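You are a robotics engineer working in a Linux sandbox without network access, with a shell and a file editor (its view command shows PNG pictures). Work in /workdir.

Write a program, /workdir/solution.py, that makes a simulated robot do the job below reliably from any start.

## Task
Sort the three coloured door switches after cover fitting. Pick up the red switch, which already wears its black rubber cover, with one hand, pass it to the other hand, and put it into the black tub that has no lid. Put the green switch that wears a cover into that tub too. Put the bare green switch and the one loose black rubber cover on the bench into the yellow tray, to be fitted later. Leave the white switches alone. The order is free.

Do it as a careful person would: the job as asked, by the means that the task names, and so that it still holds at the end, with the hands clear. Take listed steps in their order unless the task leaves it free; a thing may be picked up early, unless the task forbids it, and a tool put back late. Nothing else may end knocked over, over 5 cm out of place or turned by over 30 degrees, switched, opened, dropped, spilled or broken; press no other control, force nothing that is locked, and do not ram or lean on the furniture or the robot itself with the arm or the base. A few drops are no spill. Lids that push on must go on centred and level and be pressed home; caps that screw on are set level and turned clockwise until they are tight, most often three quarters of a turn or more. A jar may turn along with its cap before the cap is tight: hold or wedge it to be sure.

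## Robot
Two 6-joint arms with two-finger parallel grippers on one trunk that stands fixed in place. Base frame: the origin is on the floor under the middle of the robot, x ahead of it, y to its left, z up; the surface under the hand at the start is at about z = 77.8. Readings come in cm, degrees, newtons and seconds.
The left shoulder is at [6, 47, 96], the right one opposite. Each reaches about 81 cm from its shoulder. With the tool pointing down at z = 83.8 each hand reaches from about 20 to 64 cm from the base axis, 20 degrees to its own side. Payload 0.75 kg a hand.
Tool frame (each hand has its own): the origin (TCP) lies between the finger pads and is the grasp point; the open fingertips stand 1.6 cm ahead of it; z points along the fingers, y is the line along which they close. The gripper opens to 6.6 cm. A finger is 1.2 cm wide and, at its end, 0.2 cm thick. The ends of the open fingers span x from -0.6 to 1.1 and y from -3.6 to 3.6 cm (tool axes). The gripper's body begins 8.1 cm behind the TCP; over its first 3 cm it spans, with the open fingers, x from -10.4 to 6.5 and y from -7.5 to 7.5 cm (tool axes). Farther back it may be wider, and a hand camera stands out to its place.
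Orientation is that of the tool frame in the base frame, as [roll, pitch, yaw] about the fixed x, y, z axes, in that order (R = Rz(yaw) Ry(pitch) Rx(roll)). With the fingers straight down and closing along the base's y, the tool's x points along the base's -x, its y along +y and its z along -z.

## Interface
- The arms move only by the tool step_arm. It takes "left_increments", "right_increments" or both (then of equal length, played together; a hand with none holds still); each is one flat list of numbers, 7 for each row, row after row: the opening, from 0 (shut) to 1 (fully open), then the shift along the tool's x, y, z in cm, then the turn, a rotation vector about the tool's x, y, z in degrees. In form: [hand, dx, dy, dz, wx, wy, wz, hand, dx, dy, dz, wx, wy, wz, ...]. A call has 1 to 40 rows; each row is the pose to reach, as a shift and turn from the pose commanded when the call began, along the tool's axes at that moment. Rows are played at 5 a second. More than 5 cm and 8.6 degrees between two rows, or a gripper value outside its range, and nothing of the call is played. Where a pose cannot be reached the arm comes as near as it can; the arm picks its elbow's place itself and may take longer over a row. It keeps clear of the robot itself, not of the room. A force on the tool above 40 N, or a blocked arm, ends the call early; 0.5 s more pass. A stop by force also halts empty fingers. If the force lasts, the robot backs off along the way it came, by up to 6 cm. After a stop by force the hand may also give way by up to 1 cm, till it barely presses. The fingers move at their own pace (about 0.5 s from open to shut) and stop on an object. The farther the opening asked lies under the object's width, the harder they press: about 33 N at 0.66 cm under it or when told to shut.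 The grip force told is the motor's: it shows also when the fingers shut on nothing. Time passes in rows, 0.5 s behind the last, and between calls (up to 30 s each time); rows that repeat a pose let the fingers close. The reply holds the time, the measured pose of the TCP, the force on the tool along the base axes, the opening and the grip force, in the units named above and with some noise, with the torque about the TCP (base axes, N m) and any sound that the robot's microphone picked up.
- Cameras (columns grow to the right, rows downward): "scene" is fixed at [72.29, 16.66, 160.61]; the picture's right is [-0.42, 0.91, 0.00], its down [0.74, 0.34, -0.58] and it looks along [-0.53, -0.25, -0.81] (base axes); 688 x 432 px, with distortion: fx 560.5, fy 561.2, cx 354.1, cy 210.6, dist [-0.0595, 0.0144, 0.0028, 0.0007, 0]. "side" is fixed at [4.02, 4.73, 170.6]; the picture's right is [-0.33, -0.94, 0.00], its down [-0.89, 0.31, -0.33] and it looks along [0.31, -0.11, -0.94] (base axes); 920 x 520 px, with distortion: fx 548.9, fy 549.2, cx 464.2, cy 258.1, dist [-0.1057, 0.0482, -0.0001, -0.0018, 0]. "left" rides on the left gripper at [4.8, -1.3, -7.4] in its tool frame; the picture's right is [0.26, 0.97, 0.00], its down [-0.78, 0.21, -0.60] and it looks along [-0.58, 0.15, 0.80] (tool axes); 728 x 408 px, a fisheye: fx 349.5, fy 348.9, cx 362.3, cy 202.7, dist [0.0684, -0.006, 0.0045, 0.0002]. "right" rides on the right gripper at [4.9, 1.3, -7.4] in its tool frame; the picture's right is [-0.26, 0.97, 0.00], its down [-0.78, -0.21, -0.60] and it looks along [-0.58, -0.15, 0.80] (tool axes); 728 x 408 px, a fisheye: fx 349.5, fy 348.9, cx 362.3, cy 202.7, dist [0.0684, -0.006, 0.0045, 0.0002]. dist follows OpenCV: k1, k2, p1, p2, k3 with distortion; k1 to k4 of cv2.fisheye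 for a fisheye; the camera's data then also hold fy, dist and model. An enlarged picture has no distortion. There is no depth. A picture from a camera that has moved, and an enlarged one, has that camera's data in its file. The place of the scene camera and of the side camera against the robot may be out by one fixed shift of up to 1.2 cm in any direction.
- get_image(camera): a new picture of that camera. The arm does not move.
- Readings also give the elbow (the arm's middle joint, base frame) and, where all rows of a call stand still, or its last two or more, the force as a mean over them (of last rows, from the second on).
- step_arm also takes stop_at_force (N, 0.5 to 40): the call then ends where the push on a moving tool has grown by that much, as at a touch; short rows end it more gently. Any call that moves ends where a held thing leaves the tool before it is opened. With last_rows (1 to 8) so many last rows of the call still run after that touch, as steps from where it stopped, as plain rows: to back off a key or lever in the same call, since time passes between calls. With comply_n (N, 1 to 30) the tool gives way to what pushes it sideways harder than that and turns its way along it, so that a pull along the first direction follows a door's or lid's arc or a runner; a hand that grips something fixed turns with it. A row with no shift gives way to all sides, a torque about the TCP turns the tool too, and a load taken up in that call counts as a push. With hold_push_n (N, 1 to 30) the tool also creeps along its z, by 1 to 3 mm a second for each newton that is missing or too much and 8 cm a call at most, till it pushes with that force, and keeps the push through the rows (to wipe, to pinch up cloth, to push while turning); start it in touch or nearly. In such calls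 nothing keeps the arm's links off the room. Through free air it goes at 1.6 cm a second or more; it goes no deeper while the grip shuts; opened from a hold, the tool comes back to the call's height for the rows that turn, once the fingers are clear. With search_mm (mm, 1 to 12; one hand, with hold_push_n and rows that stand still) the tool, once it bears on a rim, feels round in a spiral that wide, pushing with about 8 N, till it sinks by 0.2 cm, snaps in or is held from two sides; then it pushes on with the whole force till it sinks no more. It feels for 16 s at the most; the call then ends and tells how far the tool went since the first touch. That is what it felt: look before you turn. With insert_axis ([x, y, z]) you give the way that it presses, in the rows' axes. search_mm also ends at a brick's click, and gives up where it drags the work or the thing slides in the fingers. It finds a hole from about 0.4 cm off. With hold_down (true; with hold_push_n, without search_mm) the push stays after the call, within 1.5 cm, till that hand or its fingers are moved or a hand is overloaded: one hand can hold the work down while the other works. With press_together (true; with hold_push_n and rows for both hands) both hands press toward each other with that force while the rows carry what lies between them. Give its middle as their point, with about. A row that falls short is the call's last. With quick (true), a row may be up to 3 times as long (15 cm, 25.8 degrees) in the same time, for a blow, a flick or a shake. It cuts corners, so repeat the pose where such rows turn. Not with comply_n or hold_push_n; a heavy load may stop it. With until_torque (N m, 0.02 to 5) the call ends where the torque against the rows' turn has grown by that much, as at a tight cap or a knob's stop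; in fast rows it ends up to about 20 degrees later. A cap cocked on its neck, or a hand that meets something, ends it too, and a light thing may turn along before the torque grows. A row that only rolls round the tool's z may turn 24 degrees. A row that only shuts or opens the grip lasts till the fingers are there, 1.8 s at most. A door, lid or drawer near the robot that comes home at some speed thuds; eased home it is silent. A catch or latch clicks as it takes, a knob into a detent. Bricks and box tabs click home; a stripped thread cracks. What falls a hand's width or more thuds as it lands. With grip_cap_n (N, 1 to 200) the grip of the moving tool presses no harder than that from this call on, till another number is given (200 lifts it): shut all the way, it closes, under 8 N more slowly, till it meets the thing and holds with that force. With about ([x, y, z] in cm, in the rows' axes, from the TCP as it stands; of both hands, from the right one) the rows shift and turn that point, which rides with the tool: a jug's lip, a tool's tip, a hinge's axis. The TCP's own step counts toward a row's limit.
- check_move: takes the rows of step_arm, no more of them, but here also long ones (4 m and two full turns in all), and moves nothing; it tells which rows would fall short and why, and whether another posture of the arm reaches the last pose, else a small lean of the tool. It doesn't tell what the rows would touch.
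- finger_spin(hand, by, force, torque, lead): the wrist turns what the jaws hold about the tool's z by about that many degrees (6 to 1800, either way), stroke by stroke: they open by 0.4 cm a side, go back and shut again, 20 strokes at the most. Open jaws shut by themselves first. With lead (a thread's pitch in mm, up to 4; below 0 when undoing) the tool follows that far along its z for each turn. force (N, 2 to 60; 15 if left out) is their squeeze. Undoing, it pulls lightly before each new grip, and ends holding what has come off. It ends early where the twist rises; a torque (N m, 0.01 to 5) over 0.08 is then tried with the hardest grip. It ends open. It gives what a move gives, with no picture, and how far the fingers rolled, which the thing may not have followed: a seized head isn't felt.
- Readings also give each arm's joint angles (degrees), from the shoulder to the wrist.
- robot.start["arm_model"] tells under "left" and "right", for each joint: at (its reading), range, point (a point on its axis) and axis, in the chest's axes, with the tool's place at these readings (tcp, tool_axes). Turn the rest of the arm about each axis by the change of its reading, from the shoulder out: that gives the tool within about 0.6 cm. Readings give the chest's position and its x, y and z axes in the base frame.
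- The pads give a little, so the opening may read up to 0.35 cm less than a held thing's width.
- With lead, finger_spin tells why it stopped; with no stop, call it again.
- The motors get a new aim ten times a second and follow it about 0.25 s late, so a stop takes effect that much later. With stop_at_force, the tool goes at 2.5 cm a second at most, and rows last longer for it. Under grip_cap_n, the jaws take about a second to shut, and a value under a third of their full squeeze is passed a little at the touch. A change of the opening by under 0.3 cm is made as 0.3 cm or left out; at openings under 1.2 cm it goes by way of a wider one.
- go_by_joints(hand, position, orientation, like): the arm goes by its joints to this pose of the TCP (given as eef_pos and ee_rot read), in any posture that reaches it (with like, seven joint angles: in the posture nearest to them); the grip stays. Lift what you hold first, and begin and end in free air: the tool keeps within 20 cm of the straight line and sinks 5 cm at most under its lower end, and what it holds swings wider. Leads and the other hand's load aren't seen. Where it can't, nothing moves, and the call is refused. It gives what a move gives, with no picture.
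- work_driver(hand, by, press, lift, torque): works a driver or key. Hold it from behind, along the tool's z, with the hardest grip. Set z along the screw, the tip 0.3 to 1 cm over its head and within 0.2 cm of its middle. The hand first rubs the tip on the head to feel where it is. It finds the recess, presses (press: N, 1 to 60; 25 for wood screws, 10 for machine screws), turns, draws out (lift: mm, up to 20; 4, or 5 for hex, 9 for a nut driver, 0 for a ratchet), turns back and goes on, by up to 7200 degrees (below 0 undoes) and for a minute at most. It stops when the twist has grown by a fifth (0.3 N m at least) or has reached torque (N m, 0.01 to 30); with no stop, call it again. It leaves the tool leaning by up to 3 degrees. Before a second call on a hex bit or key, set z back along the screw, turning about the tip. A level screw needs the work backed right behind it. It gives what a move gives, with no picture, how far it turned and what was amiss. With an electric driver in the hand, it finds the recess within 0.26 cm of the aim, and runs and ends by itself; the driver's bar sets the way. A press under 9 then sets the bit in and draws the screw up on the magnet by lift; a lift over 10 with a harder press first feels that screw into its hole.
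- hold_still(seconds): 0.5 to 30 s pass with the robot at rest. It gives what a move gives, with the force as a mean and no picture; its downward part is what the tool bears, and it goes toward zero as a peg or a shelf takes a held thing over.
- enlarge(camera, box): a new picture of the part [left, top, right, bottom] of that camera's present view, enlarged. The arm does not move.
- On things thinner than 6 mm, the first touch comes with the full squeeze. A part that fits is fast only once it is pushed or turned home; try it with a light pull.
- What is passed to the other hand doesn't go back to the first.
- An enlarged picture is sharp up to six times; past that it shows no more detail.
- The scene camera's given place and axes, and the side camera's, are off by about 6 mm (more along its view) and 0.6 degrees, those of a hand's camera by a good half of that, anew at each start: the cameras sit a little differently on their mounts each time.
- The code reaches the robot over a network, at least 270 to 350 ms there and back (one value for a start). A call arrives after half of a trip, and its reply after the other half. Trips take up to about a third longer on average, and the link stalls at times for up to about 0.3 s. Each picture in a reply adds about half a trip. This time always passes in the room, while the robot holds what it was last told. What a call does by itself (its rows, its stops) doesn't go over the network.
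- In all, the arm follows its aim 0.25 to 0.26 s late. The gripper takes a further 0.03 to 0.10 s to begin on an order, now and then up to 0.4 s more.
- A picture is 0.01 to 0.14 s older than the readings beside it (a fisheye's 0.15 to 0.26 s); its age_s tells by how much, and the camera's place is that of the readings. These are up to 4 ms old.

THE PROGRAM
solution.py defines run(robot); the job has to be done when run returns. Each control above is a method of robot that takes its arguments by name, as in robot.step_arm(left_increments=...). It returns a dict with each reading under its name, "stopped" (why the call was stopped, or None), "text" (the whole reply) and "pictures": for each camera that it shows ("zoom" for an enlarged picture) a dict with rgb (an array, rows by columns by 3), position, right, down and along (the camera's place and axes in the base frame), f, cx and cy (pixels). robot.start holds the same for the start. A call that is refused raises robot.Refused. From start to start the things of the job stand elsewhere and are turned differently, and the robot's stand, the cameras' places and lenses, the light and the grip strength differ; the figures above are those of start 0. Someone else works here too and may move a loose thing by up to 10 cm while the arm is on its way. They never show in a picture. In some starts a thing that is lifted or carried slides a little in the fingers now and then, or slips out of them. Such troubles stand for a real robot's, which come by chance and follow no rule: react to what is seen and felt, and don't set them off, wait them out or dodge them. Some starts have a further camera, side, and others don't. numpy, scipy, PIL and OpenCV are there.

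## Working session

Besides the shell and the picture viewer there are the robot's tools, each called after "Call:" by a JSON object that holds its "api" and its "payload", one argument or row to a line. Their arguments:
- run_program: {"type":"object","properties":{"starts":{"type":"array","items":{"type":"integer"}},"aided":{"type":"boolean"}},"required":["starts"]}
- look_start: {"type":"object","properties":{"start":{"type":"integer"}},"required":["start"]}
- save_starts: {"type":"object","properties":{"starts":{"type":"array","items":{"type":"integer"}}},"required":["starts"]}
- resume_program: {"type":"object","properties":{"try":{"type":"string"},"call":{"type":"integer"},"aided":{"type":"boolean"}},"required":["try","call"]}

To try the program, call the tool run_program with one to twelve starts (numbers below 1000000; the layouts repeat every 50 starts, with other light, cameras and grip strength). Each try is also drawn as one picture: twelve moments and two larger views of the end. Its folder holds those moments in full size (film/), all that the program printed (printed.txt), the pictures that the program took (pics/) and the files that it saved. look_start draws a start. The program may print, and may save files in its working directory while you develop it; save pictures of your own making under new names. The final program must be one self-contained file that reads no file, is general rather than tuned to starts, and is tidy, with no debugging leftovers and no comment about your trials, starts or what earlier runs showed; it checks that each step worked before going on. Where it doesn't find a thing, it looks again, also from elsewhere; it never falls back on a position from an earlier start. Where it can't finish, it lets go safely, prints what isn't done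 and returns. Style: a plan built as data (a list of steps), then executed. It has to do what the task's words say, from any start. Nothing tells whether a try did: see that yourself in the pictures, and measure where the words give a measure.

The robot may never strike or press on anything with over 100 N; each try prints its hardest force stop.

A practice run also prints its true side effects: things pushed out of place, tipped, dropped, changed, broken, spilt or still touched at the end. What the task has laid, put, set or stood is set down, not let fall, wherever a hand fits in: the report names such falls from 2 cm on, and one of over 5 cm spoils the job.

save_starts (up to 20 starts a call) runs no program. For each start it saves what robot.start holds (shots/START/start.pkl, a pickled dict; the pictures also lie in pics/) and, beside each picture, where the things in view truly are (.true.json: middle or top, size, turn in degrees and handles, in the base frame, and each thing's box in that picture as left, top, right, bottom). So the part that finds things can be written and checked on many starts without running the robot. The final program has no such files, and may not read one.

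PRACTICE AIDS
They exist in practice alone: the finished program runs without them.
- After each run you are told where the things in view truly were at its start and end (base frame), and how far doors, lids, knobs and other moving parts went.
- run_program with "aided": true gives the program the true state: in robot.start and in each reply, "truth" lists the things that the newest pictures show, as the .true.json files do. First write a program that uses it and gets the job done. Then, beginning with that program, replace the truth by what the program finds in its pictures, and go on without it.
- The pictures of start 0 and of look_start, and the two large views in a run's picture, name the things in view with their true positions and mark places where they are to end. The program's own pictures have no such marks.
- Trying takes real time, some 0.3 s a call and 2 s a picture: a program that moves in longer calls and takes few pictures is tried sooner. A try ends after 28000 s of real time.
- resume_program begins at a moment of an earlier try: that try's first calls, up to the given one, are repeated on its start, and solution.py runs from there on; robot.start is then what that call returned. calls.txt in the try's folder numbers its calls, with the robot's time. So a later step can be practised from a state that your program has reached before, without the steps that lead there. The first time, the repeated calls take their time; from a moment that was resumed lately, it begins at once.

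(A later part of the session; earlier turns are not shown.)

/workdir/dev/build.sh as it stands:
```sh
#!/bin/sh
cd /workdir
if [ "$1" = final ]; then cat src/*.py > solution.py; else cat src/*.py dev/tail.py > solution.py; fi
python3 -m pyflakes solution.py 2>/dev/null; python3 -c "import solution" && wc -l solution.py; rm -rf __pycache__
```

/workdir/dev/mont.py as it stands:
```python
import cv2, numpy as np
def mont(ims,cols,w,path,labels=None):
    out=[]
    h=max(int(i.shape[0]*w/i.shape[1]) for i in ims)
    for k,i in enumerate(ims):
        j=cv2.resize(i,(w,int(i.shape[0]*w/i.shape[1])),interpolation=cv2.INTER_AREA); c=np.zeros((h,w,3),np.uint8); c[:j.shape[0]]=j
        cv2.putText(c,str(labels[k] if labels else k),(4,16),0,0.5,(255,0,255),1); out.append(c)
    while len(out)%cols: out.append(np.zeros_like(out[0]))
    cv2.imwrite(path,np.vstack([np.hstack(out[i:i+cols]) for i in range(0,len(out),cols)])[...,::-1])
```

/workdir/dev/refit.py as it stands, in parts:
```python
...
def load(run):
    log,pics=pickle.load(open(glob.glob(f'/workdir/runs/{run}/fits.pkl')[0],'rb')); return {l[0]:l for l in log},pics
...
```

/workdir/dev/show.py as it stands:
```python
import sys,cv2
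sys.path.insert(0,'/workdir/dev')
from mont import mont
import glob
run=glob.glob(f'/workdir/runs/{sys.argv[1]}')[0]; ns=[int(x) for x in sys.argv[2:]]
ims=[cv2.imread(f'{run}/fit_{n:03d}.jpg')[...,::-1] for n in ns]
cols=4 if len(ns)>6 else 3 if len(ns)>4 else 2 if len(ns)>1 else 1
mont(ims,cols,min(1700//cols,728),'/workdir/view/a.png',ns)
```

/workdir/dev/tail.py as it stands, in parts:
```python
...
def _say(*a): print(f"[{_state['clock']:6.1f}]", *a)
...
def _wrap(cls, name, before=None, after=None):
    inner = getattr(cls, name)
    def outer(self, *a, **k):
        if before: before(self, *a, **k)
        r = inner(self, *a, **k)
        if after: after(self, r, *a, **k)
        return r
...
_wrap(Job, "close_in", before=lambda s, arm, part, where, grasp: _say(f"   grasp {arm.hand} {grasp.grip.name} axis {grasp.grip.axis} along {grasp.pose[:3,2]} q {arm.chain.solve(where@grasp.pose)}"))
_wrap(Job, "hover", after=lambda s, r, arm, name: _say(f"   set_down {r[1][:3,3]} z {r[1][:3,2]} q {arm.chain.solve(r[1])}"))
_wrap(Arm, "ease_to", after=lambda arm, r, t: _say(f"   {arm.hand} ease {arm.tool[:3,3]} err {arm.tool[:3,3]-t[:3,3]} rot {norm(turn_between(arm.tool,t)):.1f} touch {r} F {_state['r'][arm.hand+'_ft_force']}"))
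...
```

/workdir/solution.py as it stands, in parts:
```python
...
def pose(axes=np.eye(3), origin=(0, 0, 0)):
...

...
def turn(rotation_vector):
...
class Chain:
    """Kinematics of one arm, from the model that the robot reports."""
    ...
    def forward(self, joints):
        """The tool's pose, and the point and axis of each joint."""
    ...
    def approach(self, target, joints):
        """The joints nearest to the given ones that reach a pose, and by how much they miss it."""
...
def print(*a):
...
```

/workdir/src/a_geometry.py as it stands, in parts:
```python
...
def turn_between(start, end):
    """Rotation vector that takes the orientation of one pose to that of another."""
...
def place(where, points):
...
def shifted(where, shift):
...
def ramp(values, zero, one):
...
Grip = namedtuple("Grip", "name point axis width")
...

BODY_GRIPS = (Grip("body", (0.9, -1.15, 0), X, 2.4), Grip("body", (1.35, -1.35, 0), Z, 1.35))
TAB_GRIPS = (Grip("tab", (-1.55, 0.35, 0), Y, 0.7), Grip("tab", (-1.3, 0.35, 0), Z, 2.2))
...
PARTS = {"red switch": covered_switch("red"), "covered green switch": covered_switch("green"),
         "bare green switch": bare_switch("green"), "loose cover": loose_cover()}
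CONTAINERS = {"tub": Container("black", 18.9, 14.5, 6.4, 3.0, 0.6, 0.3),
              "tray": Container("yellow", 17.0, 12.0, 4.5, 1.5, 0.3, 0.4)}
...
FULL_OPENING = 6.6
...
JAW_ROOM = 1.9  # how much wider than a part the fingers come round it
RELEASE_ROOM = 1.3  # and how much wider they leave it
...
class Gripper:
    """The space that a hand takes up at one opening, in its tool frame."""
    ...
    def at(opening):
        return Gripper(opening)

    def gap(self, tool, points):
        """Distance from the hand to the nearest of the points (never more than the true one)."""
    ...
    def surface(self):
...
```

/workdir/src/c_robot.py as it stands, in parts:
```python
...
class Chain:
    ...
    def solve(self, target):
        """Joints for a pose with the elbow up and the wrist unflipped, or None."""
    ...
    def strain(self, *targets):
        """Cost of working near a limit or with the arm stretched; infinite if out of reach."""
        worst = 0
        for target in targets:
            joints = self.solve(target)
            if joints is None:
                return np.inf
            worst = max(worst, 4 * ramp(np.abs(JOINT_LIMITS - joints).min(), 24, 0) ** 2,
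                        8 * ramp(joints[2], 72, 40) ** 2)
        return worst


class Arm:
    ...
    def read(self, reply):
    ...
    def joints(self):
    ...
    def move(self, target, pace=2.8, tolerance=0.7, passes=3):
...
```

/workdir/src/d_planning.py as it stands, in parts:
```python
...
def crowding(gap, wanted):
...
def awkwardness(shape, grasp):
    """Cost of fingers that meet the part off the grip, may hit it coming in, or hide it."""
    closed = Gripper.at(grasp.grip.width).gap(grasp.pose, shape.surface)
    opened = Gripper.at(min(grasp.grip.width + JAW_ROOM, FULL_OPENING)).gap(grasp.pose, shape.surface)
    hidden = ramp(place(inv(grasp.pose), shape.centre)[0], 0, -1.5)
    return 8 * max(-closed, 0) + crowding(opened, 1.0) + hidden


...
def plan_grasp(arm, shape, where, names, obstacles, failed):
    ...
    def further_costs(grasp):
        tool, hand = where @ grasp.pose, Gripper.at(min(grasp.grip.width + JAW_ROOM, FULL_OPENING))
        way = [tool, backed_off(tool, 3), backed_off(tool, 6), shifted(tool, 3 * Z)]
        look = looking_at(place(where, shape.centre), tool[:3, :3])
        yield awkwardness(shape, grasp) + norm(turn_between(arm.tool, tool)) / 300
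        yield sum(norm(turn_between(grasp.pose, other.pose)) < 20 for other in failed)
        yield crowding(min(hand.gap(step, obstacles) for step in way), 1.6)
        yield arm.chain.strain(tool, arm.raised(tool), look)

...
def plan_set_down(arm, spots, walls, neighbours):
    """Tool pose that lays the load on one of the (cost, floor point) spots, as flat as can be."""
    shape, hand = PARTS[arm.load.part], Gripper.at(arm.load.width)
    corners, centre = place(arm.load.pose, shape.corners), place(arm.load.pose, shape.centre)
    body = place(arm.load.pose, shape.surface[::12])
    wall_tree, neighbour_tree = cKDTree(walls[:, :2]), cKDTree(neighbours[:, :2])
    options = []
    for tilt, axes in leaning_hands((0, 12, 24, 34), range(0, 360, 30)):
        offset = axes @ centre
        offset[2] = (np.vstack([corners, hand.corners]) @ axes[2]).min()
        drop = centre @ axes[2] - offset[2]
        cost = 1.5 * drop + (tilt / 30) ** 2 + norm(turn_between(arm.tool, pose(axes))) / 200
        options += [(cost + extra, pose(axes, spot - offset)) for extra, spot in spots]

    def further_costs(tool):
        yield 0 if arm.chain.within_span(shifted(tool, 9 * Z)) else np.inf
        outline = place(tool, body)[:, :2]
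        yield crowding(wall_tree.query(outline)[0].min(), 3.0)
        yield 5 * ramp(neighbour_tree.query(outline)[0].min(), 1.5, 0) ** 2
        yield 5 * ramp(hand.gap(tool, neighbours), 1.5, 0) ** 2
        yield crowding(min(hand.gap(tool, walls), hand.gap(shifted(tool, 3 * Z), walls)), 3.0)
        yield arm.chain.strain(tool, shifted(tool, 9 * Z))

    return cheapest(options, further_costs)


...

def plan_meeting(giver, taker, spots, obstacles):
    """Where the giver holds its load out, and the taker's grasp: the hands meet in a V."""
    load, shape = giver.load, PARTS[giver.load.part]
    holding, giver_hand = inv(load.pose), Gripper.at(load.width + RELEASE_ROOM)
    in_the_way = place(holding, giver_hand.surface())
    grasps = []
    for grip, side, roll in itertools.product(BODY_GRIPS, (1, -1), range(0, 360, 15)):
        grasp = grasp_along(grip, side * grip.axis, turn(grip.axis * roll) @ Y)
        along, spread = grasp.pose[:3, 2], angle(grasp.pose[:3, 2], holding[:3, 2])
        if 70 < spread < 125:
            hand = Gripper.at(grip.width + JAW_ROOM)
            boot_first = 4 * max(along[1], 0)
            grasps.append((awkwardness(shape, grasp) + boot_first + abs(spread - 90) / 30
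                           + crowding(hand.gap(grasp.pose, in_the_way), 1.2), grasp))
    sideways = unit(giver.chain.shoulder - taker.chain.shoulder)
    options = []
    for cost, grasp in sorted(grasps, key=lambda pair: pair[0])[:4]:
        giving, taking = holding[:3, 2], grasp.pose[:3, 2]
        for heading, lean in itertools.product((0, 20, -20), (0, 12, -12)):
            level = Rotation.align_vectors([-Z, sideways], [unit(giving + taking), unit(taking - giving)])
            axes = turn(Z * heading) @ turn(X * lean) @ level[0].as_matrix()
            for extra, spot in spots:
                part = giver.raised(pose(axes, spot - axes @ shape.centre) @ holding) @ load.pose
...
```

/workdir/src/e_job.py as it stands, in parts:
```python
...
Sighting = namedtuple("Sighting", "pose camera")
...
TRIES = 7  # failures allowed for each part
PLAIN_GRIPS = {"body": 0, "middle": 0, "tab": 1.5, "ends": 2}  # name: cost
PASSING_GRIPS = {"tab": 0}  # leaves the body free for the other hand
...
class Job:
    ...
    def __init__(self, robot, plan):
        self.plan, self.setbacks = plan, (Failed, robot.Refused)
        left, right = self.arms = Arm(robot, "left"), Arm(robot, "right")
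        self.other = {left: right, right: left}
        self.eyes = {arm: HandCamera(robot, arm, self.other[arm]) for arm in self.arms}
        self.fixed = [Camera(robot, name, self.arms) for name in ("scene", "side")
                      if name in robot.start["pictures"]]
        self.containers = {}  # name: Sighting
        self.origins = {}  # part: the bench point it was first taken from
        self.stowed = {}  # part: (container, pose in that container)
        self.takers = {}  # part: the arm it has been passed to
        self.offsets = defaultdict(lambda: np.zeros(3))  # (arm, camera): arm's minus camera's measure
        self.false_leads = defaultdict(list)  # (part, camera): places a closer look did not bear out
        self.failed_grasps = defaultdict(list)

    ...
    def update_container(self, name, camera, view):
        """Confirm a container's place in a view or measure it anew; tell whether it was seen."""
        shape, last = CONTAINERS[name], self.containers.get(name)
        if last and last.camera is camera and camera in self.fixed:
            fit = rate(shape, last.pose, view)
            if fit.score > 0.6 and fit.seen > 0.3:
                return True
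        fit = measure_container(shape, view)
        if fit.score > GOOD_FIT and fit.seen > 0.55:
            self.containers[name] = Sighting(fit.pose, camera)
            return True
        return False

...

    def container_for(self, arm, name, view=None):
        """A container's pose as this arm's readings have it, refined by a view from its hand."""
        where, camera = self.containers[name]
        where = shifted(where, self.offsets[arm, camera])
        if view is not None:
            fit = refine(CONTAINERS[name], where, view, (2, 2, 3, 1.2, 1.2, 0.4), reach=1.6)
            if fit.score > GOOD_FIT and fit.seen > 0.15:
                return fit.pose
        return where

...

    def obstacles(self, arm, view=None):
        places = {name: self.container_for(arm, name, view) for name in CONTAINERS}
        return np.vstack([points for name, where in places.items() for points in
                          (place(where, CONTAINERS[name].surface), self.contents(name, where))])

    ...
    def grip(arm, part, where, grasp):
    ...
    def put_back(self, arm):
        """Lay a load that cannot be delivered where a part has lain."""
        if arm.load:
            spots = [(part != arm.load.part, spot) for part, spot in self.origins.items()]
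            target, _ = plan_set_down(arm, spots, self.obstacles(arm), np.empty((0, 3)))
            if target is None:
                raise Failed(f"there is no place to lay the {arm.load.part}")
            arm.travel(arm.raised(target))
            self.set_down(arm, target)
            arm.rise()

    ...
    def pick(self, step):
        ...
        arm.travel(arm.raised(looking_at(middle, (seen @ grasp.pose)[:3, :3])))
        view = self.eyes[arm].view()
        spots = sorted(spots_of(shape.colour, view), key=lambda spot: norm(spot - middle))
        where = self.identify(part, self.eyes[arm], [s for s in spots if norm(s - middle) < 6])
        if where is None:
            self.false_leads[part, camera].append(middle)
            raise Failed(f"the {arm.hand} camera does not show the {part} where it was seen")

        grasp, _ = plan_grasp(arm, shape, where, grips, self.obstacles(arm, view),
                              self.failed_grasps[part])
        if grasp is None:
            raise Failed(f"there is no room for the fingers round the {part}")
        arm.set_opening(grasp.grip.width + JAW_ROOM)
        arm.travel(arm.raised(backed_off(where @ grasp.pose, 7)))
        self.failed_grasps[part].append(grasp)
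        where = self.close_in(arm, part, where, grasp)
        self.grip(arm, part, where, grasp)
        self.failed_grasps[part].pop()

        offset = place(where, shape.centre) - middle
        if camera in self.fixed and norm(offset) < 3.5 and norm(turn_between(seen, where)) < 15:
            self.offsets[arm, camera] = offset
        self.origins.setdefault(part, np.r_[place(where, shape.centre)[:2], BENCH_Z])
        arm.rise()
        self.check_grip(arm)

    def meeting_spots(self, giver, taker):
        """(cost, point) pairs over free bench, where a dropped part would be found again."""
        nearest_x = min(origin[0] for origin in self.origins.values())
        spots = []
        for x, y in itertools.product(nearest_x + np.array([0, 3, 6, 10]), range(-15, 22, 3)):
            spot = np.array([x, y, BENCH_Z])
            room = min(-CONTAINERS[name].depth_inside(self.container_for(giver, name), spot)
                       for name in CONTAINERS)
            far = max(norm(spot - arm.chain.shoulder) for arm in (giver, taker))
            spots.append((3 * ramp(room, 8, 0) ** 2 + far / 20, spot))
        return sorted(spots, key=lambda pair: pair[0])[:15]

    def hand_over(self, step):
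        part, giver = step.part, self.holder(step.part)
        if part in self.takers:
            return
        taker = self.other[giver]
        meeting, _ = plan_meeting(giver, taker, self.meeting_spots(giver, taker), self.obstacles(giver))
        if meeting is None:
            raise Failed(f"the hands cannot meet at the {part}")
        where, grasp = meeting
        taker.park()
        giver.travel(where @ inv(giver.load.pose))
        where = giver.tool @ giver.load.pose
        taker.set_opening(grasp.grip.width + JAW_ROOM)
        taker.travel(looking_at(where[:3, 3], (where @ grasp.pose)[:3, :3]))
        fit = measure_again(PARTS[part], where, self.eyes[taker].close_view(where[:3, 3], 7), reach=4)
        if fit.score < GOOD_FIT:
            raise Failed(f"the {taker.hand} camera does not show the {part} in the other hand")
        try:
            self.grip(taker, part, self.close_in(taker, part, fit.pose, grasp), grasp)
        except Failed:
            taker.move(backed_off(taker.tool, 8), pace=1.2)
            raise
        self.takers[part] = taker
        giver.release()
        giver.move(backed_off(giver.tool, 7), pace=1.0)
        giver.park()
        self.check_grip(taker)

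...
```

```bash
cd /workdir && cat > dev/slack.py <<'E'
import sys,pickle,glob; sys.path.insert(0,'/workdir')
from solution import *
import builtins; print=builtins.print
def track(run):
    start,moves=pickle.load(open(f'{run}/moves.pkl','rb'))
    out=[]
    for hand in ('left','right'):
        ch=Chain(start,hand)
        def rd(r): return pose(Rotation.from_euler('xyz',r[hand+'_ee_rot'],degrees=True).as_matrix(),r[hand+'_eef_pos'])
        cmd=rd(start); q=np.array(start[hand+'_joint angles'])[ch.used]; qp=ch.approach(cmd,q)[0]; qcp=qp
        for k,r in moves:
            rows=k.get(hand+'_increments')
            if rows is None: continue
            last=np.array(rows[-6:]); cmd=cmd@pose(turn(last[3:]),last[:3])
            T=rd(r); q=ch.approach(T,np.array(r[hand+'_joint angles'])[ch.used])[0]
            if r['stopped']: cmd=T
            qc=ch.approach(cmd,q)[0]
            _,pts,ax=ch.forward(q); J=np.hstack([np.cross(ax,(T[:3,3]-pts)/100),ax])
            tau=J@np.r_[r[hand+'_ft_force'],r[hand+'_moment']]
            out.append(dict(hand=hand,t=r['clock'],n=len(rows)//7,q=q,dq=q-qp,dqc=qc-qcp,lag=qc-q,tau=tau,F=np.array(r[hand+'_ft_force']),p=T[:3,3],e=T[:3,3]-cmd[:3,3]))
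            qp,qcp=q,qc
    return out
if __name__=='__main__':
    for run in sorted(glob.glob(f'/workdir/runs/{sys.argv[1]}')):
        o=track(run)
        for hand in ('left','right'):
            s=''
            for j in range(6):
                up=[d['lag'][j] for d in o if d['hand']==hand and d['dq'][j]>2]; dn=[d['lag'][j] for d in o if d['hand']==hand and d['dq'][j]<-2]
                s+=f' | {np.median(up):5.2f} {np.median(dn):5.2f} sd{np.std(up):.2f}'
            print(run[-12:],hand[0],s)
E
python3 dev/slack.py '008_*'; python3 - <<'E'
import sys; sys.path.insert(0,'/workdir/dev')
from slack import *
o=track('/workdir/runs/008_start8')
for d in o:
    if d['hand']=='right' and 175<d['t']<216: print(d['t'],d['n'],'dqc',d['dqc'],'dq',d['dq'],'lag',d['lag'],'tau',d['tau'],'F',d['F'])
E
```

```text
/008_start10 l  |  0.13 -0.04 sd0.16 |  0.51 -1.28 sd0.15 |  0.23 -0.37 sd0.34 |  0.17 -0.26 sd0.25 |  0.28 -0.22 sd0.27 |  0.38 -0.05 sd0.34
/008_start10 r  |  0.16  0.46 sd0.04 |  0.71 -1.08 sd0.15 |  0.13 -0.49 sd0.27 | -0.32 -0.84 sd0.22 |  0.35 -0.24 sd0.22 |  0.68  0.25 sd0.43
/008_start11 l  |  0.16 -0.09 sd0.08 |  0.52 -1.33 sd0.21 |  0.34 -0.21 sd0.53 |  0.26  0.17 sd0.45 |  0.04 -0.27 sd0.27 |  0.31 -0.24 sd0.18
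/008_start11 r  |  0.17  0.36 sd0.02 |  0.72 -1.20 sd0.15 |  0.44 -0.61 sd0.22 | -0.30 -0.44 sd0.56 |  0.12 -0.36 sd0.13 |  0.24  0.24 sd0.17
/008_start12 l  |  0.11  0.10 sd0.11 |  0.56 -1.28 sd0.19 |  0.49 -0.46 sd0.28 | -0.06  0.12 sd0.35 |  0.19 -0.25 sd0.26 |  0.16 -0.26 sd0.35
/008_start12 r  |  0.19  0.07 sd0.04 |  0.50 -1.35 sd0.16 |  0.52 -0.35 sd0.20 | -0.25 -0.77 sd0.36 |  0.20 -0.39 sd0.22 |  0.43  0.23 sd0.25
s/008_start5 l  |  0.04 -0.02 sd0.11 |  0.70 -1.43 sd0.15 |  0.27 -0.46 sd0.52 |  0.45 -0.22 sd0.16 |  0.27 -0.28 sd0.25 |  0.20  0.09 sd0.26
s/008_start5 r  |  0.15  0.39 sd0.01 |  0.50 -1.14 sd0.16 |  0.25 -0.26 sd0.33 | -0.38 -0.67 sd0.22 |  0.17 -0.30 sd0.44 |  0.42 -0.05 sd0.15
s/008_start6 l  |  0.20  0.26 sd0.23 |  0.72 -0.59 sd0.17 |  0.24 -0.40 sd0.19 |  0.21 -0.25 sd0.44 |  0.11 -0.25 sd0.22 |  0.39  0.27 sd0.37
s/008_start6 r  |  0.41  0.23 sd0.26 |  0.70 -0.73 sd0.25 |  0.15 -0.55 sd0.43 | -0.28 -0.65 sd0.24 |  0.39 -0.01 sd0.22 |  0.48  0.28 sd0.27
s/008_start7 l  |  0.05  0.02 sd0.08 |  0.60 -0.79 sd0.13 |  0.23 -0.31 sd0.32 | -0.03 -0.26 sd0.33 |  0.32 -0.24 sd0.23 |  0.41 -0.10 sd0.20
s/008_start7 r  |  0.16  0.26 sd0.03 |  0.72 -1.08 sd0.10 |  0.27 -0.46 sd0.27 | -0.24 -0.68 sd0.37 |  0.13 -0.18 sd0.21 |  0.22 -0.02 sd0.33
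s/008_start8 l  |  0.16 -0.04 sd0.07 |  0.39 -1.28 sd0.15 |  0.43 -0.43 sd0.51 |  0.58 -0.24 sd0.25 |  0.22 -0.28 sd0.21 |  0.42 -0.44 sd0.19
s/008_start8 r  |  0.19  0.19 sd0.13 |  0.76 -1.09 sd0.20 |  0.36 -0.40 sd0.33 |  0.08 -0.58 sd0.37 |  0.40 -0.32 sd0.21 |  0.37 -0.05 sd0.27
s/008_start9 l  |  0.17 -0.07 sd0.15 |  0.54 -1.49 sd0.18 |  0.43 -0.21 sd0.57 |  0.16 -0.20 sd0.29 |  0.26 -0.34 sd0.33 |  0.23 -0.17 sd0.25
s/008_start9 r  |  0.22  0.06 sd0.07 |  0.73 -0.96 sd0.19 |  0.34 -0.66 sd0.14 | -0.06 -0.52 sd0.41 |  0.11 -0.54 sd0.19 |  0.19  0.23 sd0.17
175.8 3 dqc [ 0.  0. -0. -0.  0.  0.] dq [-0.03 -0.22  0.24  0.01 -0.17  0.06] lag [-0.13 -1.41  0.07 -0.27 -0.13  0.01] tau [-0.27 -0.07 -4.76  0.15 -3.39 -0.02] F [14.2 12.8 -1.1]
177.7 5 dqc [-2.14 -0.49  5.5  -3.24 -2.68 -0.56] dq [-2.21 -0.28  4.91 -2.93 -2.44 -0.74] lag [-0.06 -1.61  0.65 -0.58 -0.37  0.19] tau [-0.12 -0.18 -5.23  0.31 -3.68  0.09] F [14.9 12.7 -2.3]
179.8 6 dqc [ 0.66  3.88  2.06  0.82 -3.88 -0.07] dq [ 0.38  1.2   2.82  0.44 -4.52  0.08] lag [ 0.23  1.06 -0.11 -0.2   0.27  0.04] tau [-0.58 -2.76 -2.22 -0.2  -0.27 -0.06] F [3.  0.8 5.9]
181.3 3 dqc [-0.69  0.76 -1.66 -0.61  1.15 -0.17] dq [-0.4   1.02 -1.32 -0.36  1.37 -0.31] lag [-0.06  0.8  -0.44 -0.45  0.06  0.18] tau [0.56 1.11 5.11 0.13 3.03 0.04] F [-13.8 -10.2   0.5]
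184.3 7 dqc [-0.97  3.24  4.    4.51 -9.25 -3.58] dq [-0.78  3.34  3.    4.   -8.82 -3.28] lag [-0.26  0.7   0.56  0.06 -0.37 -0.12] tau [ 0.71 -2.54 -1.84  0.29 -0.11 -0.02] F [0.8 2.4 5.3]
187.6 9 dqc [-0.42  3.78 -2.58  1.69 -0.82 -1.39] dq [-0.48  3.61 -1.57  1.9  -1.05 -1.44] lag [-0.2   0.88 -0.45 -0.15 -0.15 -0.07] tau [ 1.14  0.9   4.71 -0.06  3.26 -0.06] F [-12.3  -8.    3.8]
190.4 3 dqc [ 0.  0. -0. -0.  0.  0.] dq [-0.2   0.17 -0.13  0.33 -0.01 -0.51] lag [-0.01  0.71 -0.32 -0.48 -0.14  0.44] tau [0.95 0.31 3.99 0.08 2.77 0.01] F [-11.5  -7.5   4.1]
191.9 3 dqc [-0. -0.  0. -0.  0.  0.] dq [ 0.02  0.   -0.03 -0.08 -0.06  0.08] lag [-0.03  0.7  -0.29 -0.4  -0.07  0.37] tau [0.48 0.18 3.34 0.02 2.36 0.03] F [-9.3 -6.8  3.7]
194.8 10 dqc [  0.6  -10.05  -4.82  -1.93  13.3    3.15] dq [ 0.35 -7.72 -4.76 -1.75 12.82  3.4 ] lag [ 0.23 -1.62 -0.35 -0.59  0.4   0.12] tau [-0.61  3.17  0.76 -0.24 -0.94  0.02] F [ 3.6  1.7 -7.5]
200.7 15 dqc [ 16.53  12.98 -17.78 -13.95 -11.7  -10.01] dq [ 16.55  10.75 -17.86 -14.52 -10.98  -9.71] lag [ 0.2   0.6  -0.26 -0.02 -0.32 -0.18] tau [-0.36  0.88  5.    0.01  3.95 -0.01] F [-11.6 -16.3   1.5]
204.0 3 dqc [ 0.56  0.09  1.12  0.83 -0.12  1.47] dq [ 0.63  0.08  0.61  0.79 -0.16  1.04] lag [ 0.13  0.61  0.25  0.03 -0.28  0.24] tau [-0.31 -0.08  2.11 -0.17  1.55 -0.09] F [-5.7 -8.9  0.9]
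207.1 11 dqc [-0.04  5.75  3.83 -2.03 -9.79  1.47] dq [ 0.06  5.9   3.47 -1.62 -9.37  1.61] lag [ 0.03  0.46  0.61 -0.38 -0.7   0.11] tau [-0.1  -2.45 -0.98  0.    0.26  0.05] F [-0.6 -0.9  5. ]
208.9 5 dqc [-0.12  0.96  0.67 -0.07 -1.84  0.08] dq [ 0.01  0.66  0.89 -0.67 -2.59  0.31] lag [-0.1   0.75  0.39  0.22  0.04 -0.12] tau [ 0.55 -5.56 -4.83 -0.03 -1.49  0.04] F [4.3 7.7 8.1]
210.2 2 dqc [-0.01 -0.28 -0.1   0.06  0.38 -0.08] dq [-0.    0.01  0.   -0.12  0.04  0.05] lag [-0.11  0.47  0.28  0.4   0.38 -0.25] tau [-0.07 -4.63 -5.25 -0.17 -2.29  0.03] F [7.2 9.8 5. ]
211.6 3 dqc [-0.02 -2.14 -1.06  0.55  0.9  -0.56] dq [-0.11 -0.04 -0.47  0.95  1.33 -0.73] lag [-0.01 -1.63 -0.31 -0.   -0.05 -0.07] tau [ 0.96  3.39  0.72  0.19 -0.33 -0.03] F [ 2.2  5.7 -6.6]
214.2 3 dqc [-0.  0. -0.  0.  0. -0.] dq [-0.   -0.07  0.06 -0.07 -0.08  0.05] lag [-0.01 -1.56 -0.37  0.07  0.03 -0.13] tau [-0.4  -0.2  -0.74 -0.06 -0.29  0.02] F [2.5 2.4 0. ]
```

```bash
cd /workdir && ls runs/008_start8/film; python3 dev/show.py 008_start8 50 51 52 53 74 76; grep -E "#(4[0-9]|50) " runs/008_start8/trace.txt | cut -c1-170
```

```text
00_0s.png
01_28s.png
02_66s.png
03_87s.png
04_121s.png
05_151s.png
06_214s.png
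07_253s.png
08_337s.png
09_347s.png
10_349s.png
11_351s.png
[ 148.3]    #40 measure_lying covered green switch sc 0.78 seen 0.99 at [ 43.08 -11.62  79.  ] x [ 0.01  1.   -0.03] y [-1.    0.   -0.03]
[ 148.3]    #41 measure_lying bare green switch sc 0.37 seen 0.91 at [ 43.27 -11.63  78.64] x [ 0.01  1.   -0.  ] y [-1.    0.01  0.02]
[ 170.1]    #42 measure_lying covered green switch sc 0.75 seen 0.98 at [ 43.81 -12.22  79.12] x [ 0.02  0.99 -0.1 ] y [-1.    0.02 -0.02]
[ 170.1]    #43 measure_lying bare green switch sc 0.36 seen 0.88 at [ 44.21 -12.27  78.79] x [-0.02  1.   -0.04] y [-1.   -0.02 -0.06]
[ 170.1]    #44 refine tub sc 0.00 seen 0.00 at [46.07  4.38 81.04] moved [0. 0. 0.] rot [0. 0. 0.]
[ 170.1]    #45 refine tray sc 0.00 seen 0.00 at [40.93 29.06 80.17] moved [0. 0. 0.] rot [0. 0. 0.]
[ 181.3]    #46 measure_again covered green switch sc 0.84 seen 0.99 at [ 44.14 -12.13  78.88] moved [ 0.33  0.08 -0.24] rot [ 3. -0. -0.]
[ 184.3]    #47 measure_again covered green switch sc 0.84 seen 1.00 at [ 44.28 -12.06  78.86] moved [ 0.14  0.08 -0.02] rot [ 0.  2. -0.]
[ 187.6]    #48 measure_again covered green switch sc 0.80 seen 1.00 at [ 44.36 -11.98  78.95] moved [0.08 0.07 0.08] rot [ 0.  1. -0.]
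[ 194.8]    #49 measure_again covered green switch sc 0.82 seen 0.87 at [ 44.37 -11.84  87.65] moved [-0.1   0.03  0.11] rot [-0. -0. -1.]
[ 200.7]    #50 measure_again covered green switch sc 0.82 seen 0.87 at [42.47  4.2  88.56] moved [-0.11  0.01 -0.04] rot [1. 1. 0.]
```

View /workdir/view/a.png

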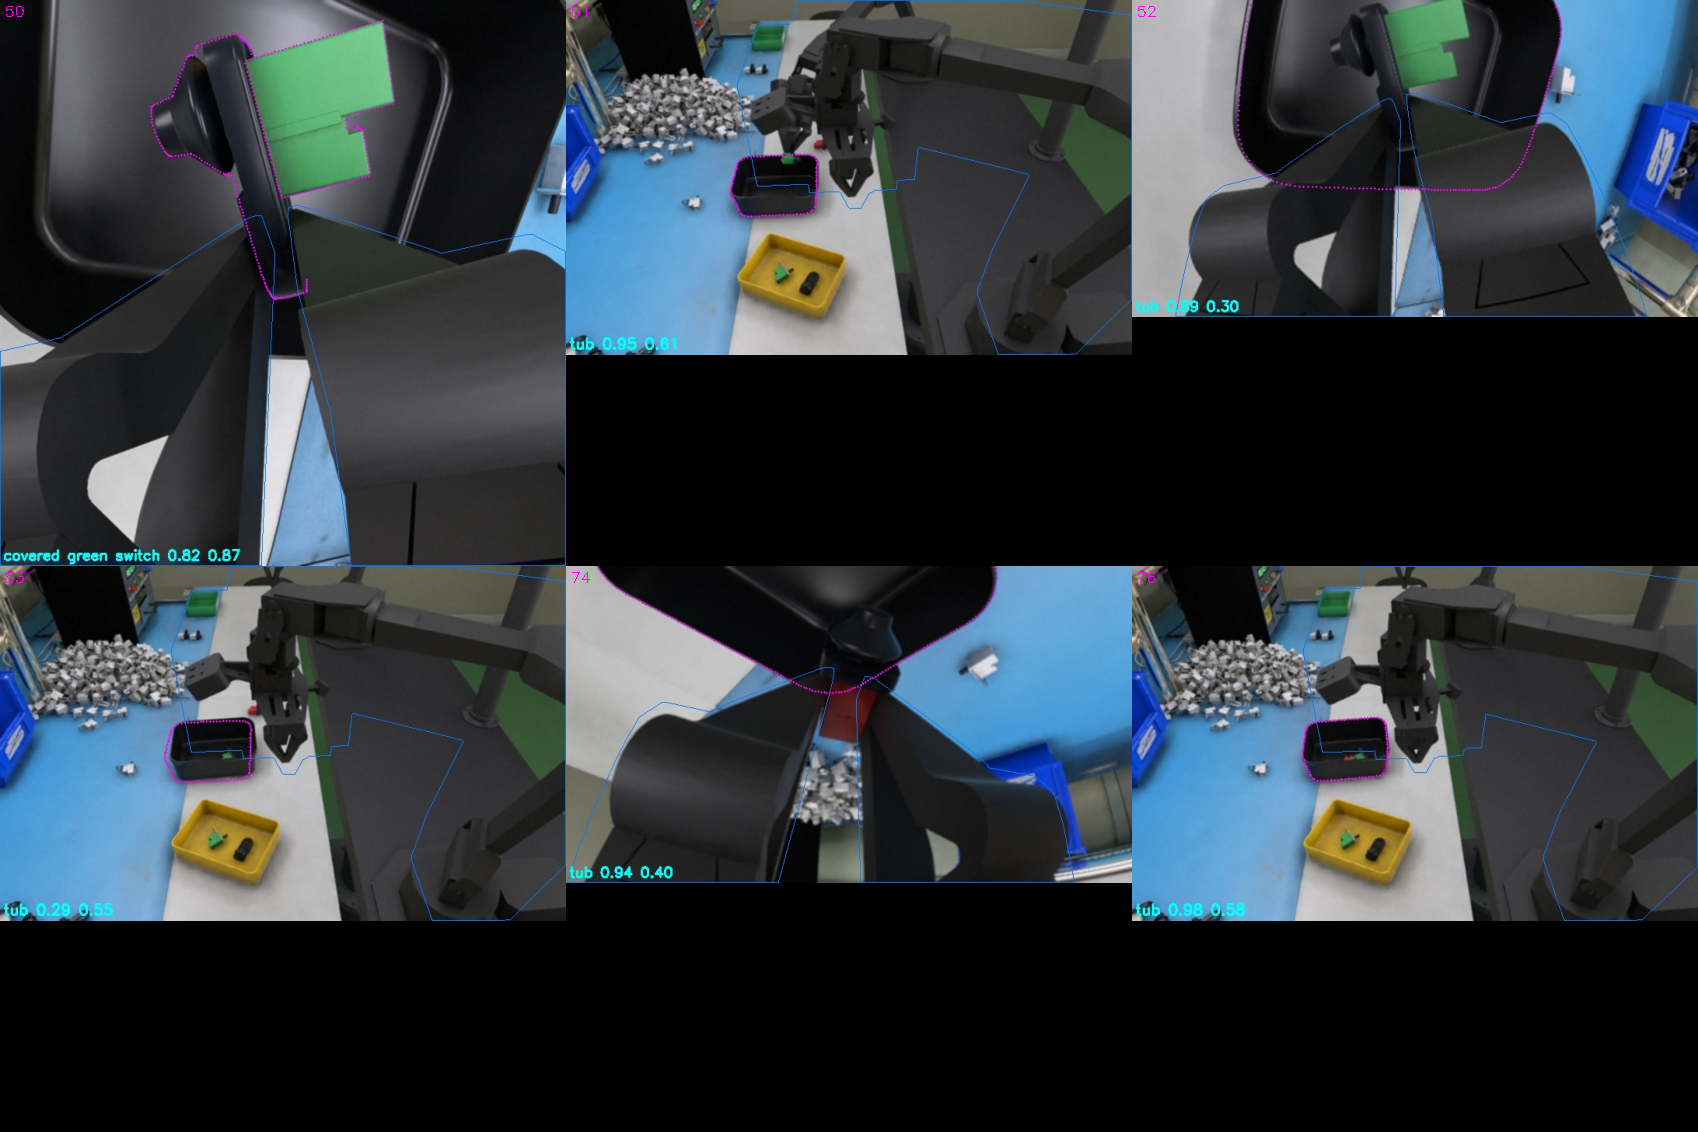

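```bash
cd /workdir && for s in 11 12; do echo == $s; awk '/===== pick loose/{p=1} /===== put/{p=0} p' runs/008_start$s/trace.txt | cut -c1-175; done; grep -h "grasp " runs/008*/trace.txt | awk '{print $4,$5,$6}' | sort | uniq -c
```

```text
== 11
[  97.9] ===== pick loose cover tray
[  97.9]    #18 rate tub sc 0.92 seen 1.00 at [45.72  0.38 81.06] moved [0. 0. 0.] rot [0. 0. 0.]
[  97.9]    #19 rate tray sc 0.76 seen 1.00 at [41.64 27.   80.06] moved [0. 0. 0.] rot [0. 0. 0.]
[  97.9]    #20 measure_lying loose cover sc 0.94 seen 1.00 at [30.31  0.21 78.82] x [0.02 1.   0.01] y [-0.02 -0.01  1.  ]
[ 112.1]    #21 measure_lying loose cover sc 0.97 seen 1.00 at [30.66  0.74 78.86] x [0.04 1.   0.03] y [-0.01 -0.03  1.  ]
[ 112.1]    #22 refine tub sc 0.94 seen 0.07 at [47.06  0.44 80.67] moved [ 1.52 -0.44  0.05] rot [ 0. -0. -1.]
[ 112.1]    #23 refine tray sc 0.16 seen 0.29 at [41.12 28.31 79.71] moved [-0.33  0.81  0.09] rot [-0.  0. -0.]
[ 135.3]    grasp left ends axis [1. 0. 0.] along [ 0.   -0.98  0.21] q [  67.07   42.72   77.32  -14.43   57.   -107.62]
[ 138.9]    left at [28.77  0.6  85.11] err [-0.01 -0.01 -0.24] rot 0.6 F [7.1, -20.3, -3.1]
[ 138.9]    #24 measure_again loose cover sc 0.99 seen 1.00 at [30.4   0.02 79.17] moved [-0.26 -0.72  0.31] rot [-1.  0. -0.]
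[ 143.1]    left at [29.    0.07 82.06] err [-0.29  0.05 -0.19] rot 0.4 F [3.1, -3.8, 5.1]
[ 143.1]    #25 measure_again loose cover sc 1.00 seen 1.00 at [30.15 -0.09 79.14] moved [-0.25 -0.11 -0.03] rot [ 0.  3. -0.]
[ 146.3]    left ease [29.84 -0.34 80.05] err [ 0.23 -0.26  0.25] rot 0.8 touch False F [-5.1, 8.5, 4.5]
[ 146.3]    #26 measure_again loose cover sc 0.96 seen 1.00 at [30.   -0.09 79.09] moved [-0.16 -0.   -0.05] rot [-0. -3.  0.]
[ 148.6]    left ease [29.63 -0.14 79.82] err [ 0.22 -0.06  0.1 ] rot 0.3 touch False F [9.1, -19.8, -2.6]
[ 152.4]    left opening 0.0 -> 4.91 force 17.1 F [5.2, -11.3, 0.2] [-0.2, -0.1, 0.4]
[ 155.3]    #27 measure_again loose cover sc 0.94 seen 0.74 at [29.78  0.07 87.45] moved [-0.01 -0.03  0.19] rot [-1. -3. -0.]
== 12
[  98.6] ===== pick loose cover tray
[  98.6]    #20 rate tub sc 0.94 seen 1.00 at [44.    1.99 81.15] moved [0. 0. 0.] rot [0. 0. 0.]
[  98.6]    #21 rate tray sc 0.86 seen 1.00 at [33.69 31.22 80.05] moved [0. 0. 0.] rot [0. 0. 0.]
[  98.6]    #22 measure_lying loose cover sc 0.49 seen 0.99 at [ 41.65 -15.25  78.95] x [-0.01  1.   -0.01] y [-1.   -0.01  0.01]
[  98.6]    #23 measure_lying loose cover sc 0.43 seen 1.00 at [ 32.61 -17.23  78.93] x [-0.  1. -0.] y [-1.   -0.    0.01]
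[  98.6]    #24 measure_lying loose cover sc 0.62 seen 1.00 at [29.56  0.53 78.87] x [0.   1.   0.02] y [ 0.06 -0.02  1.  ]
[ 114.6]    #25 measure_lying loose cover sc 0.86 seen 1.00 at [31.36  1.73 78.89] x [0.08 1.   0.04] y [ 0.01 -0.04  1.  ]
[ 114.6]    #26 refine tub sc 0.83 seen 0.07 at [46.89  0.83 80.65] moved [ 0.84 -0.47  0.02] rot [ 0. -0. -2.]
[ 114.6]    #27 refine tray sc 0.17 seen 0.34 at [35.32 32.02 79.73] moved [-0.42  1.49  0.19] rot [-0. -0.  0.]
[ 137.7]    grasp left ends axis [1. 0. 0.] along [ 0.   -0.98  0.21] q [  65.45   41.85   78.72  -13.03   56.69 -112.63]
[ 141.1]    left at [29.45  1.59 85.35] err [-0.17 -0.02 -0.07] rot 0.2 F [-0.9, 4.5, 3.7]
[ 141.1]    #28 measure_again loose cover sc 1.00 seen 1.00 at [31.2   0.98 78.58] moved [-0.16 -0.76 -0.31] rot [-0.  0. -0.]
[ 143.9]    left at [30.16  0.81 81.8 ] err [ 0.01 -0.13  0.12] rot 0.8 F [-8.4, 16.7, 3.2]
[ 143.9]    #29 measure_again loose cover sc 0.95 seen 1.00 at [30.86  0.86 78.49] moved [-0.34 -0.12 -0.09] rot [-1.  4.  1.]
[ 147.1]    left ease [30.32  0.83 79.35] err [-0.02 -0.04  0.17] rot 0.7 touch False F [-8.2, 15.9, 6.3]
[ 147.1]    #30 measure_again loose cover sc 0.93 seen 1.00 at [30.59  0.77 78.43] moved [-0.27 -0.08 -0.06] rot [ 0. -2. -1.]
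[ 150.5]    left ease [30.24  0.7  79.39] err [ 0.2 -0.1  0.3] rot 0.6 touch True F [3.1, -6.4, 0.7]
[ 154.5]    left opening 0.0 -> 4.93 force 15.1 F [3.6, -8.3, 0.2] [0.1, 0.8, 0.5]
[ 157.3]    #31 measure_again loose cover sc 0.95 seen 0.76 at [30.57  0.91 87.32] moved [ 0.02 -0.02  0.17] rot [ 1. -4. -1.]
     19 left body axis
      2 left ends axis
      6 left middle axis
     16 right tab axis
```

```bash
cd /workdir && cat > dev/sub.py <<'E'
def sub(f,a,b):
    f='/workdir/'+f; s=open(f).read(); assert s.count(a)==1,(f,a,s.count(a)); open(f,'w').write(s.replace(a,b))
E
python3 - <<'E'
import sys; sys.path.insert(0,'dev')
from sub import sub
sub('src/c_robot.py','8 * ramp(joints[2], 72, 40) ** 2','8 * ramp(joints[2], 66, 38) ** 2')
sub('src/a_geometry.py','Grip("body", (1.35, -1.35, 0), Z, 1.35)','Grip("body", (1.35, -1.5, 0), Z, 1.35)')
sub('src/d_planning.py','''    closed = Gripper.at(grasp.grip.width).gap(grasp.pose, shape.surface)
    opened = Gripper.at(min(grasp.grip.width + JAW_ROOM, FULL_OPENING)).gap(grasp.pose, shape.surface)
    hidden = ramp(place(inv(grasp.pose), shape.centre)[0], 0, -1.5)
    return 8 * max(-closed, 0) + crowding(opened, 1.0) + hidden
''','''    _, point, axis, width = grasp.grip
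    wider = shape.surface[np.abs((shape.surface - point) @ axis) > width / 2 + 0.15]
    closed = Gripper.at(width).gap(grasp.pose, wider)
    opened = Gripper.at(width + JAW_ROOM).gap(grasp.pose, shape.surface)
    hidden = ramp(place(inv(grasp.pose), shape.centre)[0], 0, -1.5)
    return 5 * max(0.3 - closed, 0) + crowding(opened, 1.0) + hidden


def repeats(grasp, failed):
    """How many of the failed grasps are like this one."""
    return sum(norm(turn_between(grasp.pose, other.pose)) < 12 for other in failed)
''')
sub('src/d_planning.py','''        tool, hand = where @ grasp.pose, Gripper.at(min(grasp.grip.width + JAW_ROOM, FULL_OPENING))
''','''        tool, hand = where @ grasp.pose, Gripper.at(grasp.grip.width + JAW_ROOM)
''')
sub('src/d_planning.py','''        yield awkwardness(shape, grasp) + norm(turn_between(arm.tool, tool)) / 300
        yield sum(norm(turn_between(grasp.pose, other.pose)) < 20 for other in failed)
''','''        yield repeats(grasp, failed) + norm(turn_between(arm.tool, tool)) / 300
        yield awkwardness(shape, grasp)
''')
sub('src/a_geometry.py','''        return Gripper(opening)
''','''        return Gripper(min(opening, FULL_OPENING))
''')
sub('src/d_planning.py','''    shape, hand = PARTS[arm.load.part], Gripper.at(arm.load.width)
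''','''    shape, hand = PARTS[arm.load.part], Gripper.at(arm.load.width + RELEASE_ROOM)
''')
sub('src/d_planning.py','def plan_meeting(giver, taker, spots, obstacles):','def plan_meeting(giver, taker, spots, obstacles, failed):')
sub('src/d_planning.py','''            grasps.append((awkwardness(shape, grasp) + boot_first + abs(spread - 90) / 30
                           + crowding(hand.gap(grasp.pose, in_the_way), 1.2), grasp))
''','''            cost = awkwardness(shape, grasp) + crowding(hand.gap(grasp.pose, in_the_way), 1.2)
            grasps.append((cost + boot_first + abs(spread - 90) / 30 + repeats(grasp, failed), grasp))
''')
sub('src/e_job.py','"ends": 2}','"ends": 3.5}')
sub('src/e_job.py','''        self.offsets = defaultdict(lambda: np.zeros(3))  # (arm, camera): arm's minus camera's measure
''','''        self.offsets = defaultdict(list)  # camera: where parts were gripped minus where it saw them
''')
sub('src/e_job.py','''            self.containers[name] = Sighting(fit.pose, camera)
            return True
''','''            end_for_end = last and last.pose[:3, 0] @ fit.pose[:3, 0] < 0
            self.containers[name] = Sighting(fit.pose @ pose(turn(Z * (180 if end_for_end else 0))), camera)
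            return True
''')
sub('src/e_job.py','''    def container_for(self, arm, name, view=None):
        """A container's pose as this arm's readings have it, refined by a view from its hand."""
        where, camera = self.containers[name]
        where = shifted(where, self.offsets[arm, camera])
''','''    def container_pose(self, name, view=None):
        """A container's pose as the arms' readings have it, refined by a view from a hand."""
        where, camera = self.containers[name]
        where = shifted(where, np.median(self.offsets[camera] or [np.zeros(3)], axis=0))
''')
sub('src/e_job.py','fit.seen > 0.15','fit.seen > 0.05')
s=open('src/e_job.py').read()
s=s.replace('self.container_for(arm, ','self.container_pose(').replace('self.container_for(giver, ','self.container_pose(')
s=s.replace('def obstacles(self, arm, view=None)','def obstacles(self, view=None)').replace('self.obstacles(arm, view)','self.obstacles(view)').replace('self.obstacles(arm)','self.obstacles()').replace('self.obstacles(giver)','self.obstacles()')
open('src/e_job.py','w').write(s)
sub('src/e_job.py','self.offsets[arm, camera] = offset','self.offsets[camera].append(offset)')
sub('src/e_job.py','''        meeting, _ = plan_meeting(giver, taker, self.meeting_spots(giver, taker), self.obstacles())
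''','''        meeting, _ = plan_meeting(giver, taker, self.meeting_spots(), self.obstacles(),
                                  self.failed_grasps[part])
''')
sub('src/e_job.py','def meeting_spots(self, giver, taker):','def meeting_spots(self):')
sub('src/e_job.py','for arm in (giver, taker))\n            spots.append','for arm in self.arms)\n            spots.append')
sub('src/e_job.py','''        except Failed:
            taker.move(''','''        except Failed:
            self.failed_grasps[part].append(grasp)
            taker.move(''')
sub('dev/tail.py','''_wrap(Job, "hover", after=lambda s, r, arm, name: _say(f"   set_down {r[1][:3,3]} z {r[1][:3,2]} q {arm.chain.solve(r[1])}"))''',
'''_wrap(Job, "hover", after=lambda s, r, arm, name: _say(f"   set_down {r[1][:3,3]} z {r[1][:3,2]} q {arm.chain.solve(r[1])} gap {min(Gripper.at(arm.load.width + RELEASE_ROOM).gap(shifted(r[1], h * Z), place(r[0], CONTAINERS[name].surface)) for h in (0, 3)):.1f}"))''')
E
sh dev/build.sh; grep -n "container_for\|offsets" src/*.py; cat dev/t7.py
```

```text
1549 solution.py
src/b_vision.py:162:    offsets = np.arange(-np.ceil(reach) - 2, np.ceil(reach) + 3)
src/b_vision.py:163:    lines = edge.pixels[:, None] + edge.normals[:, None] * offsets[:, None]
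src/b_vision.py:168:    drop, offsets = np.nan_to_num(profile[:, :-2] - profile[:, 2:]), offsets[1:-1]
src/b_vision.py:169:    best = 1 + np.argmax((drop * np.exp(-0.7 * (offsets / reach) ** 2))[:, 1:-1], axis=1)
src/b_vision.py:173:    return offsets[best] + fine, ramp(peak, 0.02, 0.12) * in_sight
src/b_vision.py:184:    offsets, strength = find_edges(edge, colour, view, reach)
src/b_vision.py:187:    weights = strength / np.sqrt(1 + (3 * offsets / reach) ** 2) / max(reach / 3, 1)
src/b_vision.py:188:    return slopes * weights[:, None], offsets * weights
src/b_vision.py:195:    wants = np.concatenate([offsets for _, offsets in equations] + [3 * pull / doubt])
src/b_vision.py:219:    offsets, strength = find_edges(edge, shape.colour, view, 2.5 * slack)
src/b_vision.py:220:    sharp = (np.abs(offsets) < slack) & (strength > 0.3)
src/b_vision.py:343:    offsets = np.mgrid[-margin:margin + cell:cell, -margin:margin + cell:cell].transpose(1, 2, 0)
src/b_vision.py:347:        depth = (shape.half - np.abs(offsets @ turn(Z * yaw)[:2, :2])).min(-1)
src/b_vision.py:373:            offsets, strength = find_edges(edge, "black", view, reach)
src/b_vision.py:374:            sharp.append((np.abs(offsets) < 1.5) & (strength > 0.3))
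src/e_job.py:40:        self.offsets = defaultdict(list)  # camera: where parts were gripped minus where it saw them
src/e_job.py:138:        where = shifted(where, np.median(self.offsets[camera] or [np.zeros(3)], axis=0))
src/e_job.py:283:            self.offsets[camera].append(offset)
from lib import *
class R: pass
def desc(arm,T):
    q=arm.chain.solve(T); return f"{arm.hand} at {T[:3,3]} z{T[:3,2]} y{T[:3,1]} q{None if q is None else q.round(0)}"
seen=set()
for s in range(40):
    st=pickle.load(open(f'shots/{s}/start.pkl','rb')); th=truth(s)
    tub=[t for t in th if t['name']=='upper black tub'][0]; tray=[t for t in th if t['name']=='yellow rework tray'][0]
    key=tuple(np.round(tub['centre'][:2]))
    if key in seen: continue
    seen.add(key); print('=====',s,key,tray['centre'],tray['yaw'])
    r=R(); r.start=st; L,Rt=Arm(r,'left'),Arm(r,'right'); L.tool=L.parking; Rt.tool=Rt.parking
    off=np.array([*(np.array(tub['centre'][:2])-(45.5,-4.1)),0])
    C={'tub':pose(np.eye(3),(*tub['centre'][:2],BENCH_Z)),'tray':pose(turn(Z*tray['yaw']),(*tray['centre'][:2],BENCH_Z))}
    obst=np.vstack([place(C[n],CONTAINERS[n].surface) for n in C])
    inside={'tub':np.zeros((0,3)),'tray':np.zeros((0,3))}
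    for name,spot,down,arm,names,dest in (('bare green switch',(30.8,5.6),Z,L,{'body':0},'tray'),('loose cover',(30,-4.4),-Y,L,{'middle':0,'ends':2,'tab':0},'tray'),('red switch',(35.8,-23.4),Z,Rt,{'tab':0},'tub'),('covered green switch',(44.8,-21.4),Z,Rt,{'body':0,'tab':1},'tub')):
        sh=PARTS[name]; W=sh.lying(down,90,np.r_[spot,0]+off,BENCH_Z)
        if down is Z: W=sh.lying(-Z,90,np.r_[spot,0]+off,BENCH_Z)
        t0=time.time(); g,c=plan_grasp(arm,sh,W,names,obst,[])
        print(name,f'grasp {g.grip.name} cost {c:.2f} {time.time()-t0:.1f}s',desc(arm,W@g.pose))
        arm.load=Load(name,inv(g.pose),g.grip.width); arm.tool=arm.raised(W@g.pose)
        if name=='red switch':
            t0=time.time()
            spots=[(0.03*abs(y),np.array([30+off[0],y,BENCH_Z])) for y in range(-12,17,4)]
            (P,g2),c=plan_meeting(Rt,L,spots,obst)
            print(f'   meet cost {c:.2f} {time.time()-t0:.1f}s grip {g2.grip.axis} along {g2.pose[:3,2]} x {g2.pose[:3,0]}\n    ',desc(Rt,P@g.pose),'\n    ',desc(L,P@g2.pose))
            arm.load=None; arm.tool=arm.parking; arm=L; arm.load=Load(name,inv(g2.pose),g2.grip.width); arm.tool=P@g2.pose
        t0=time.time()
        T,c=plan_set_down(arm,spots_inside(CONTAINERS[dest],C[dest]),place(C[dest],CONTAINERS[dest].surface),inside[dest])
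        if T is None: print('   NO PUT')
        else:
            P=T@arm.load.pose; nb=cKDTree(inside[dest]).query(place(P,sh.surface))[0].min(); inside[dest]=place(P,sh.surface)
            print(f'   put cost {c:.2f} {time.time()-t0:.1f}s in cont {place(inv(C[dest])@P,sh.centre)} nb {nb:.1f} gap {Gripper.at(arm.load.width).gap(T,obst):.1f}',desc(arm,T))
        arm.load=None; arm.tool=arm.parking
```

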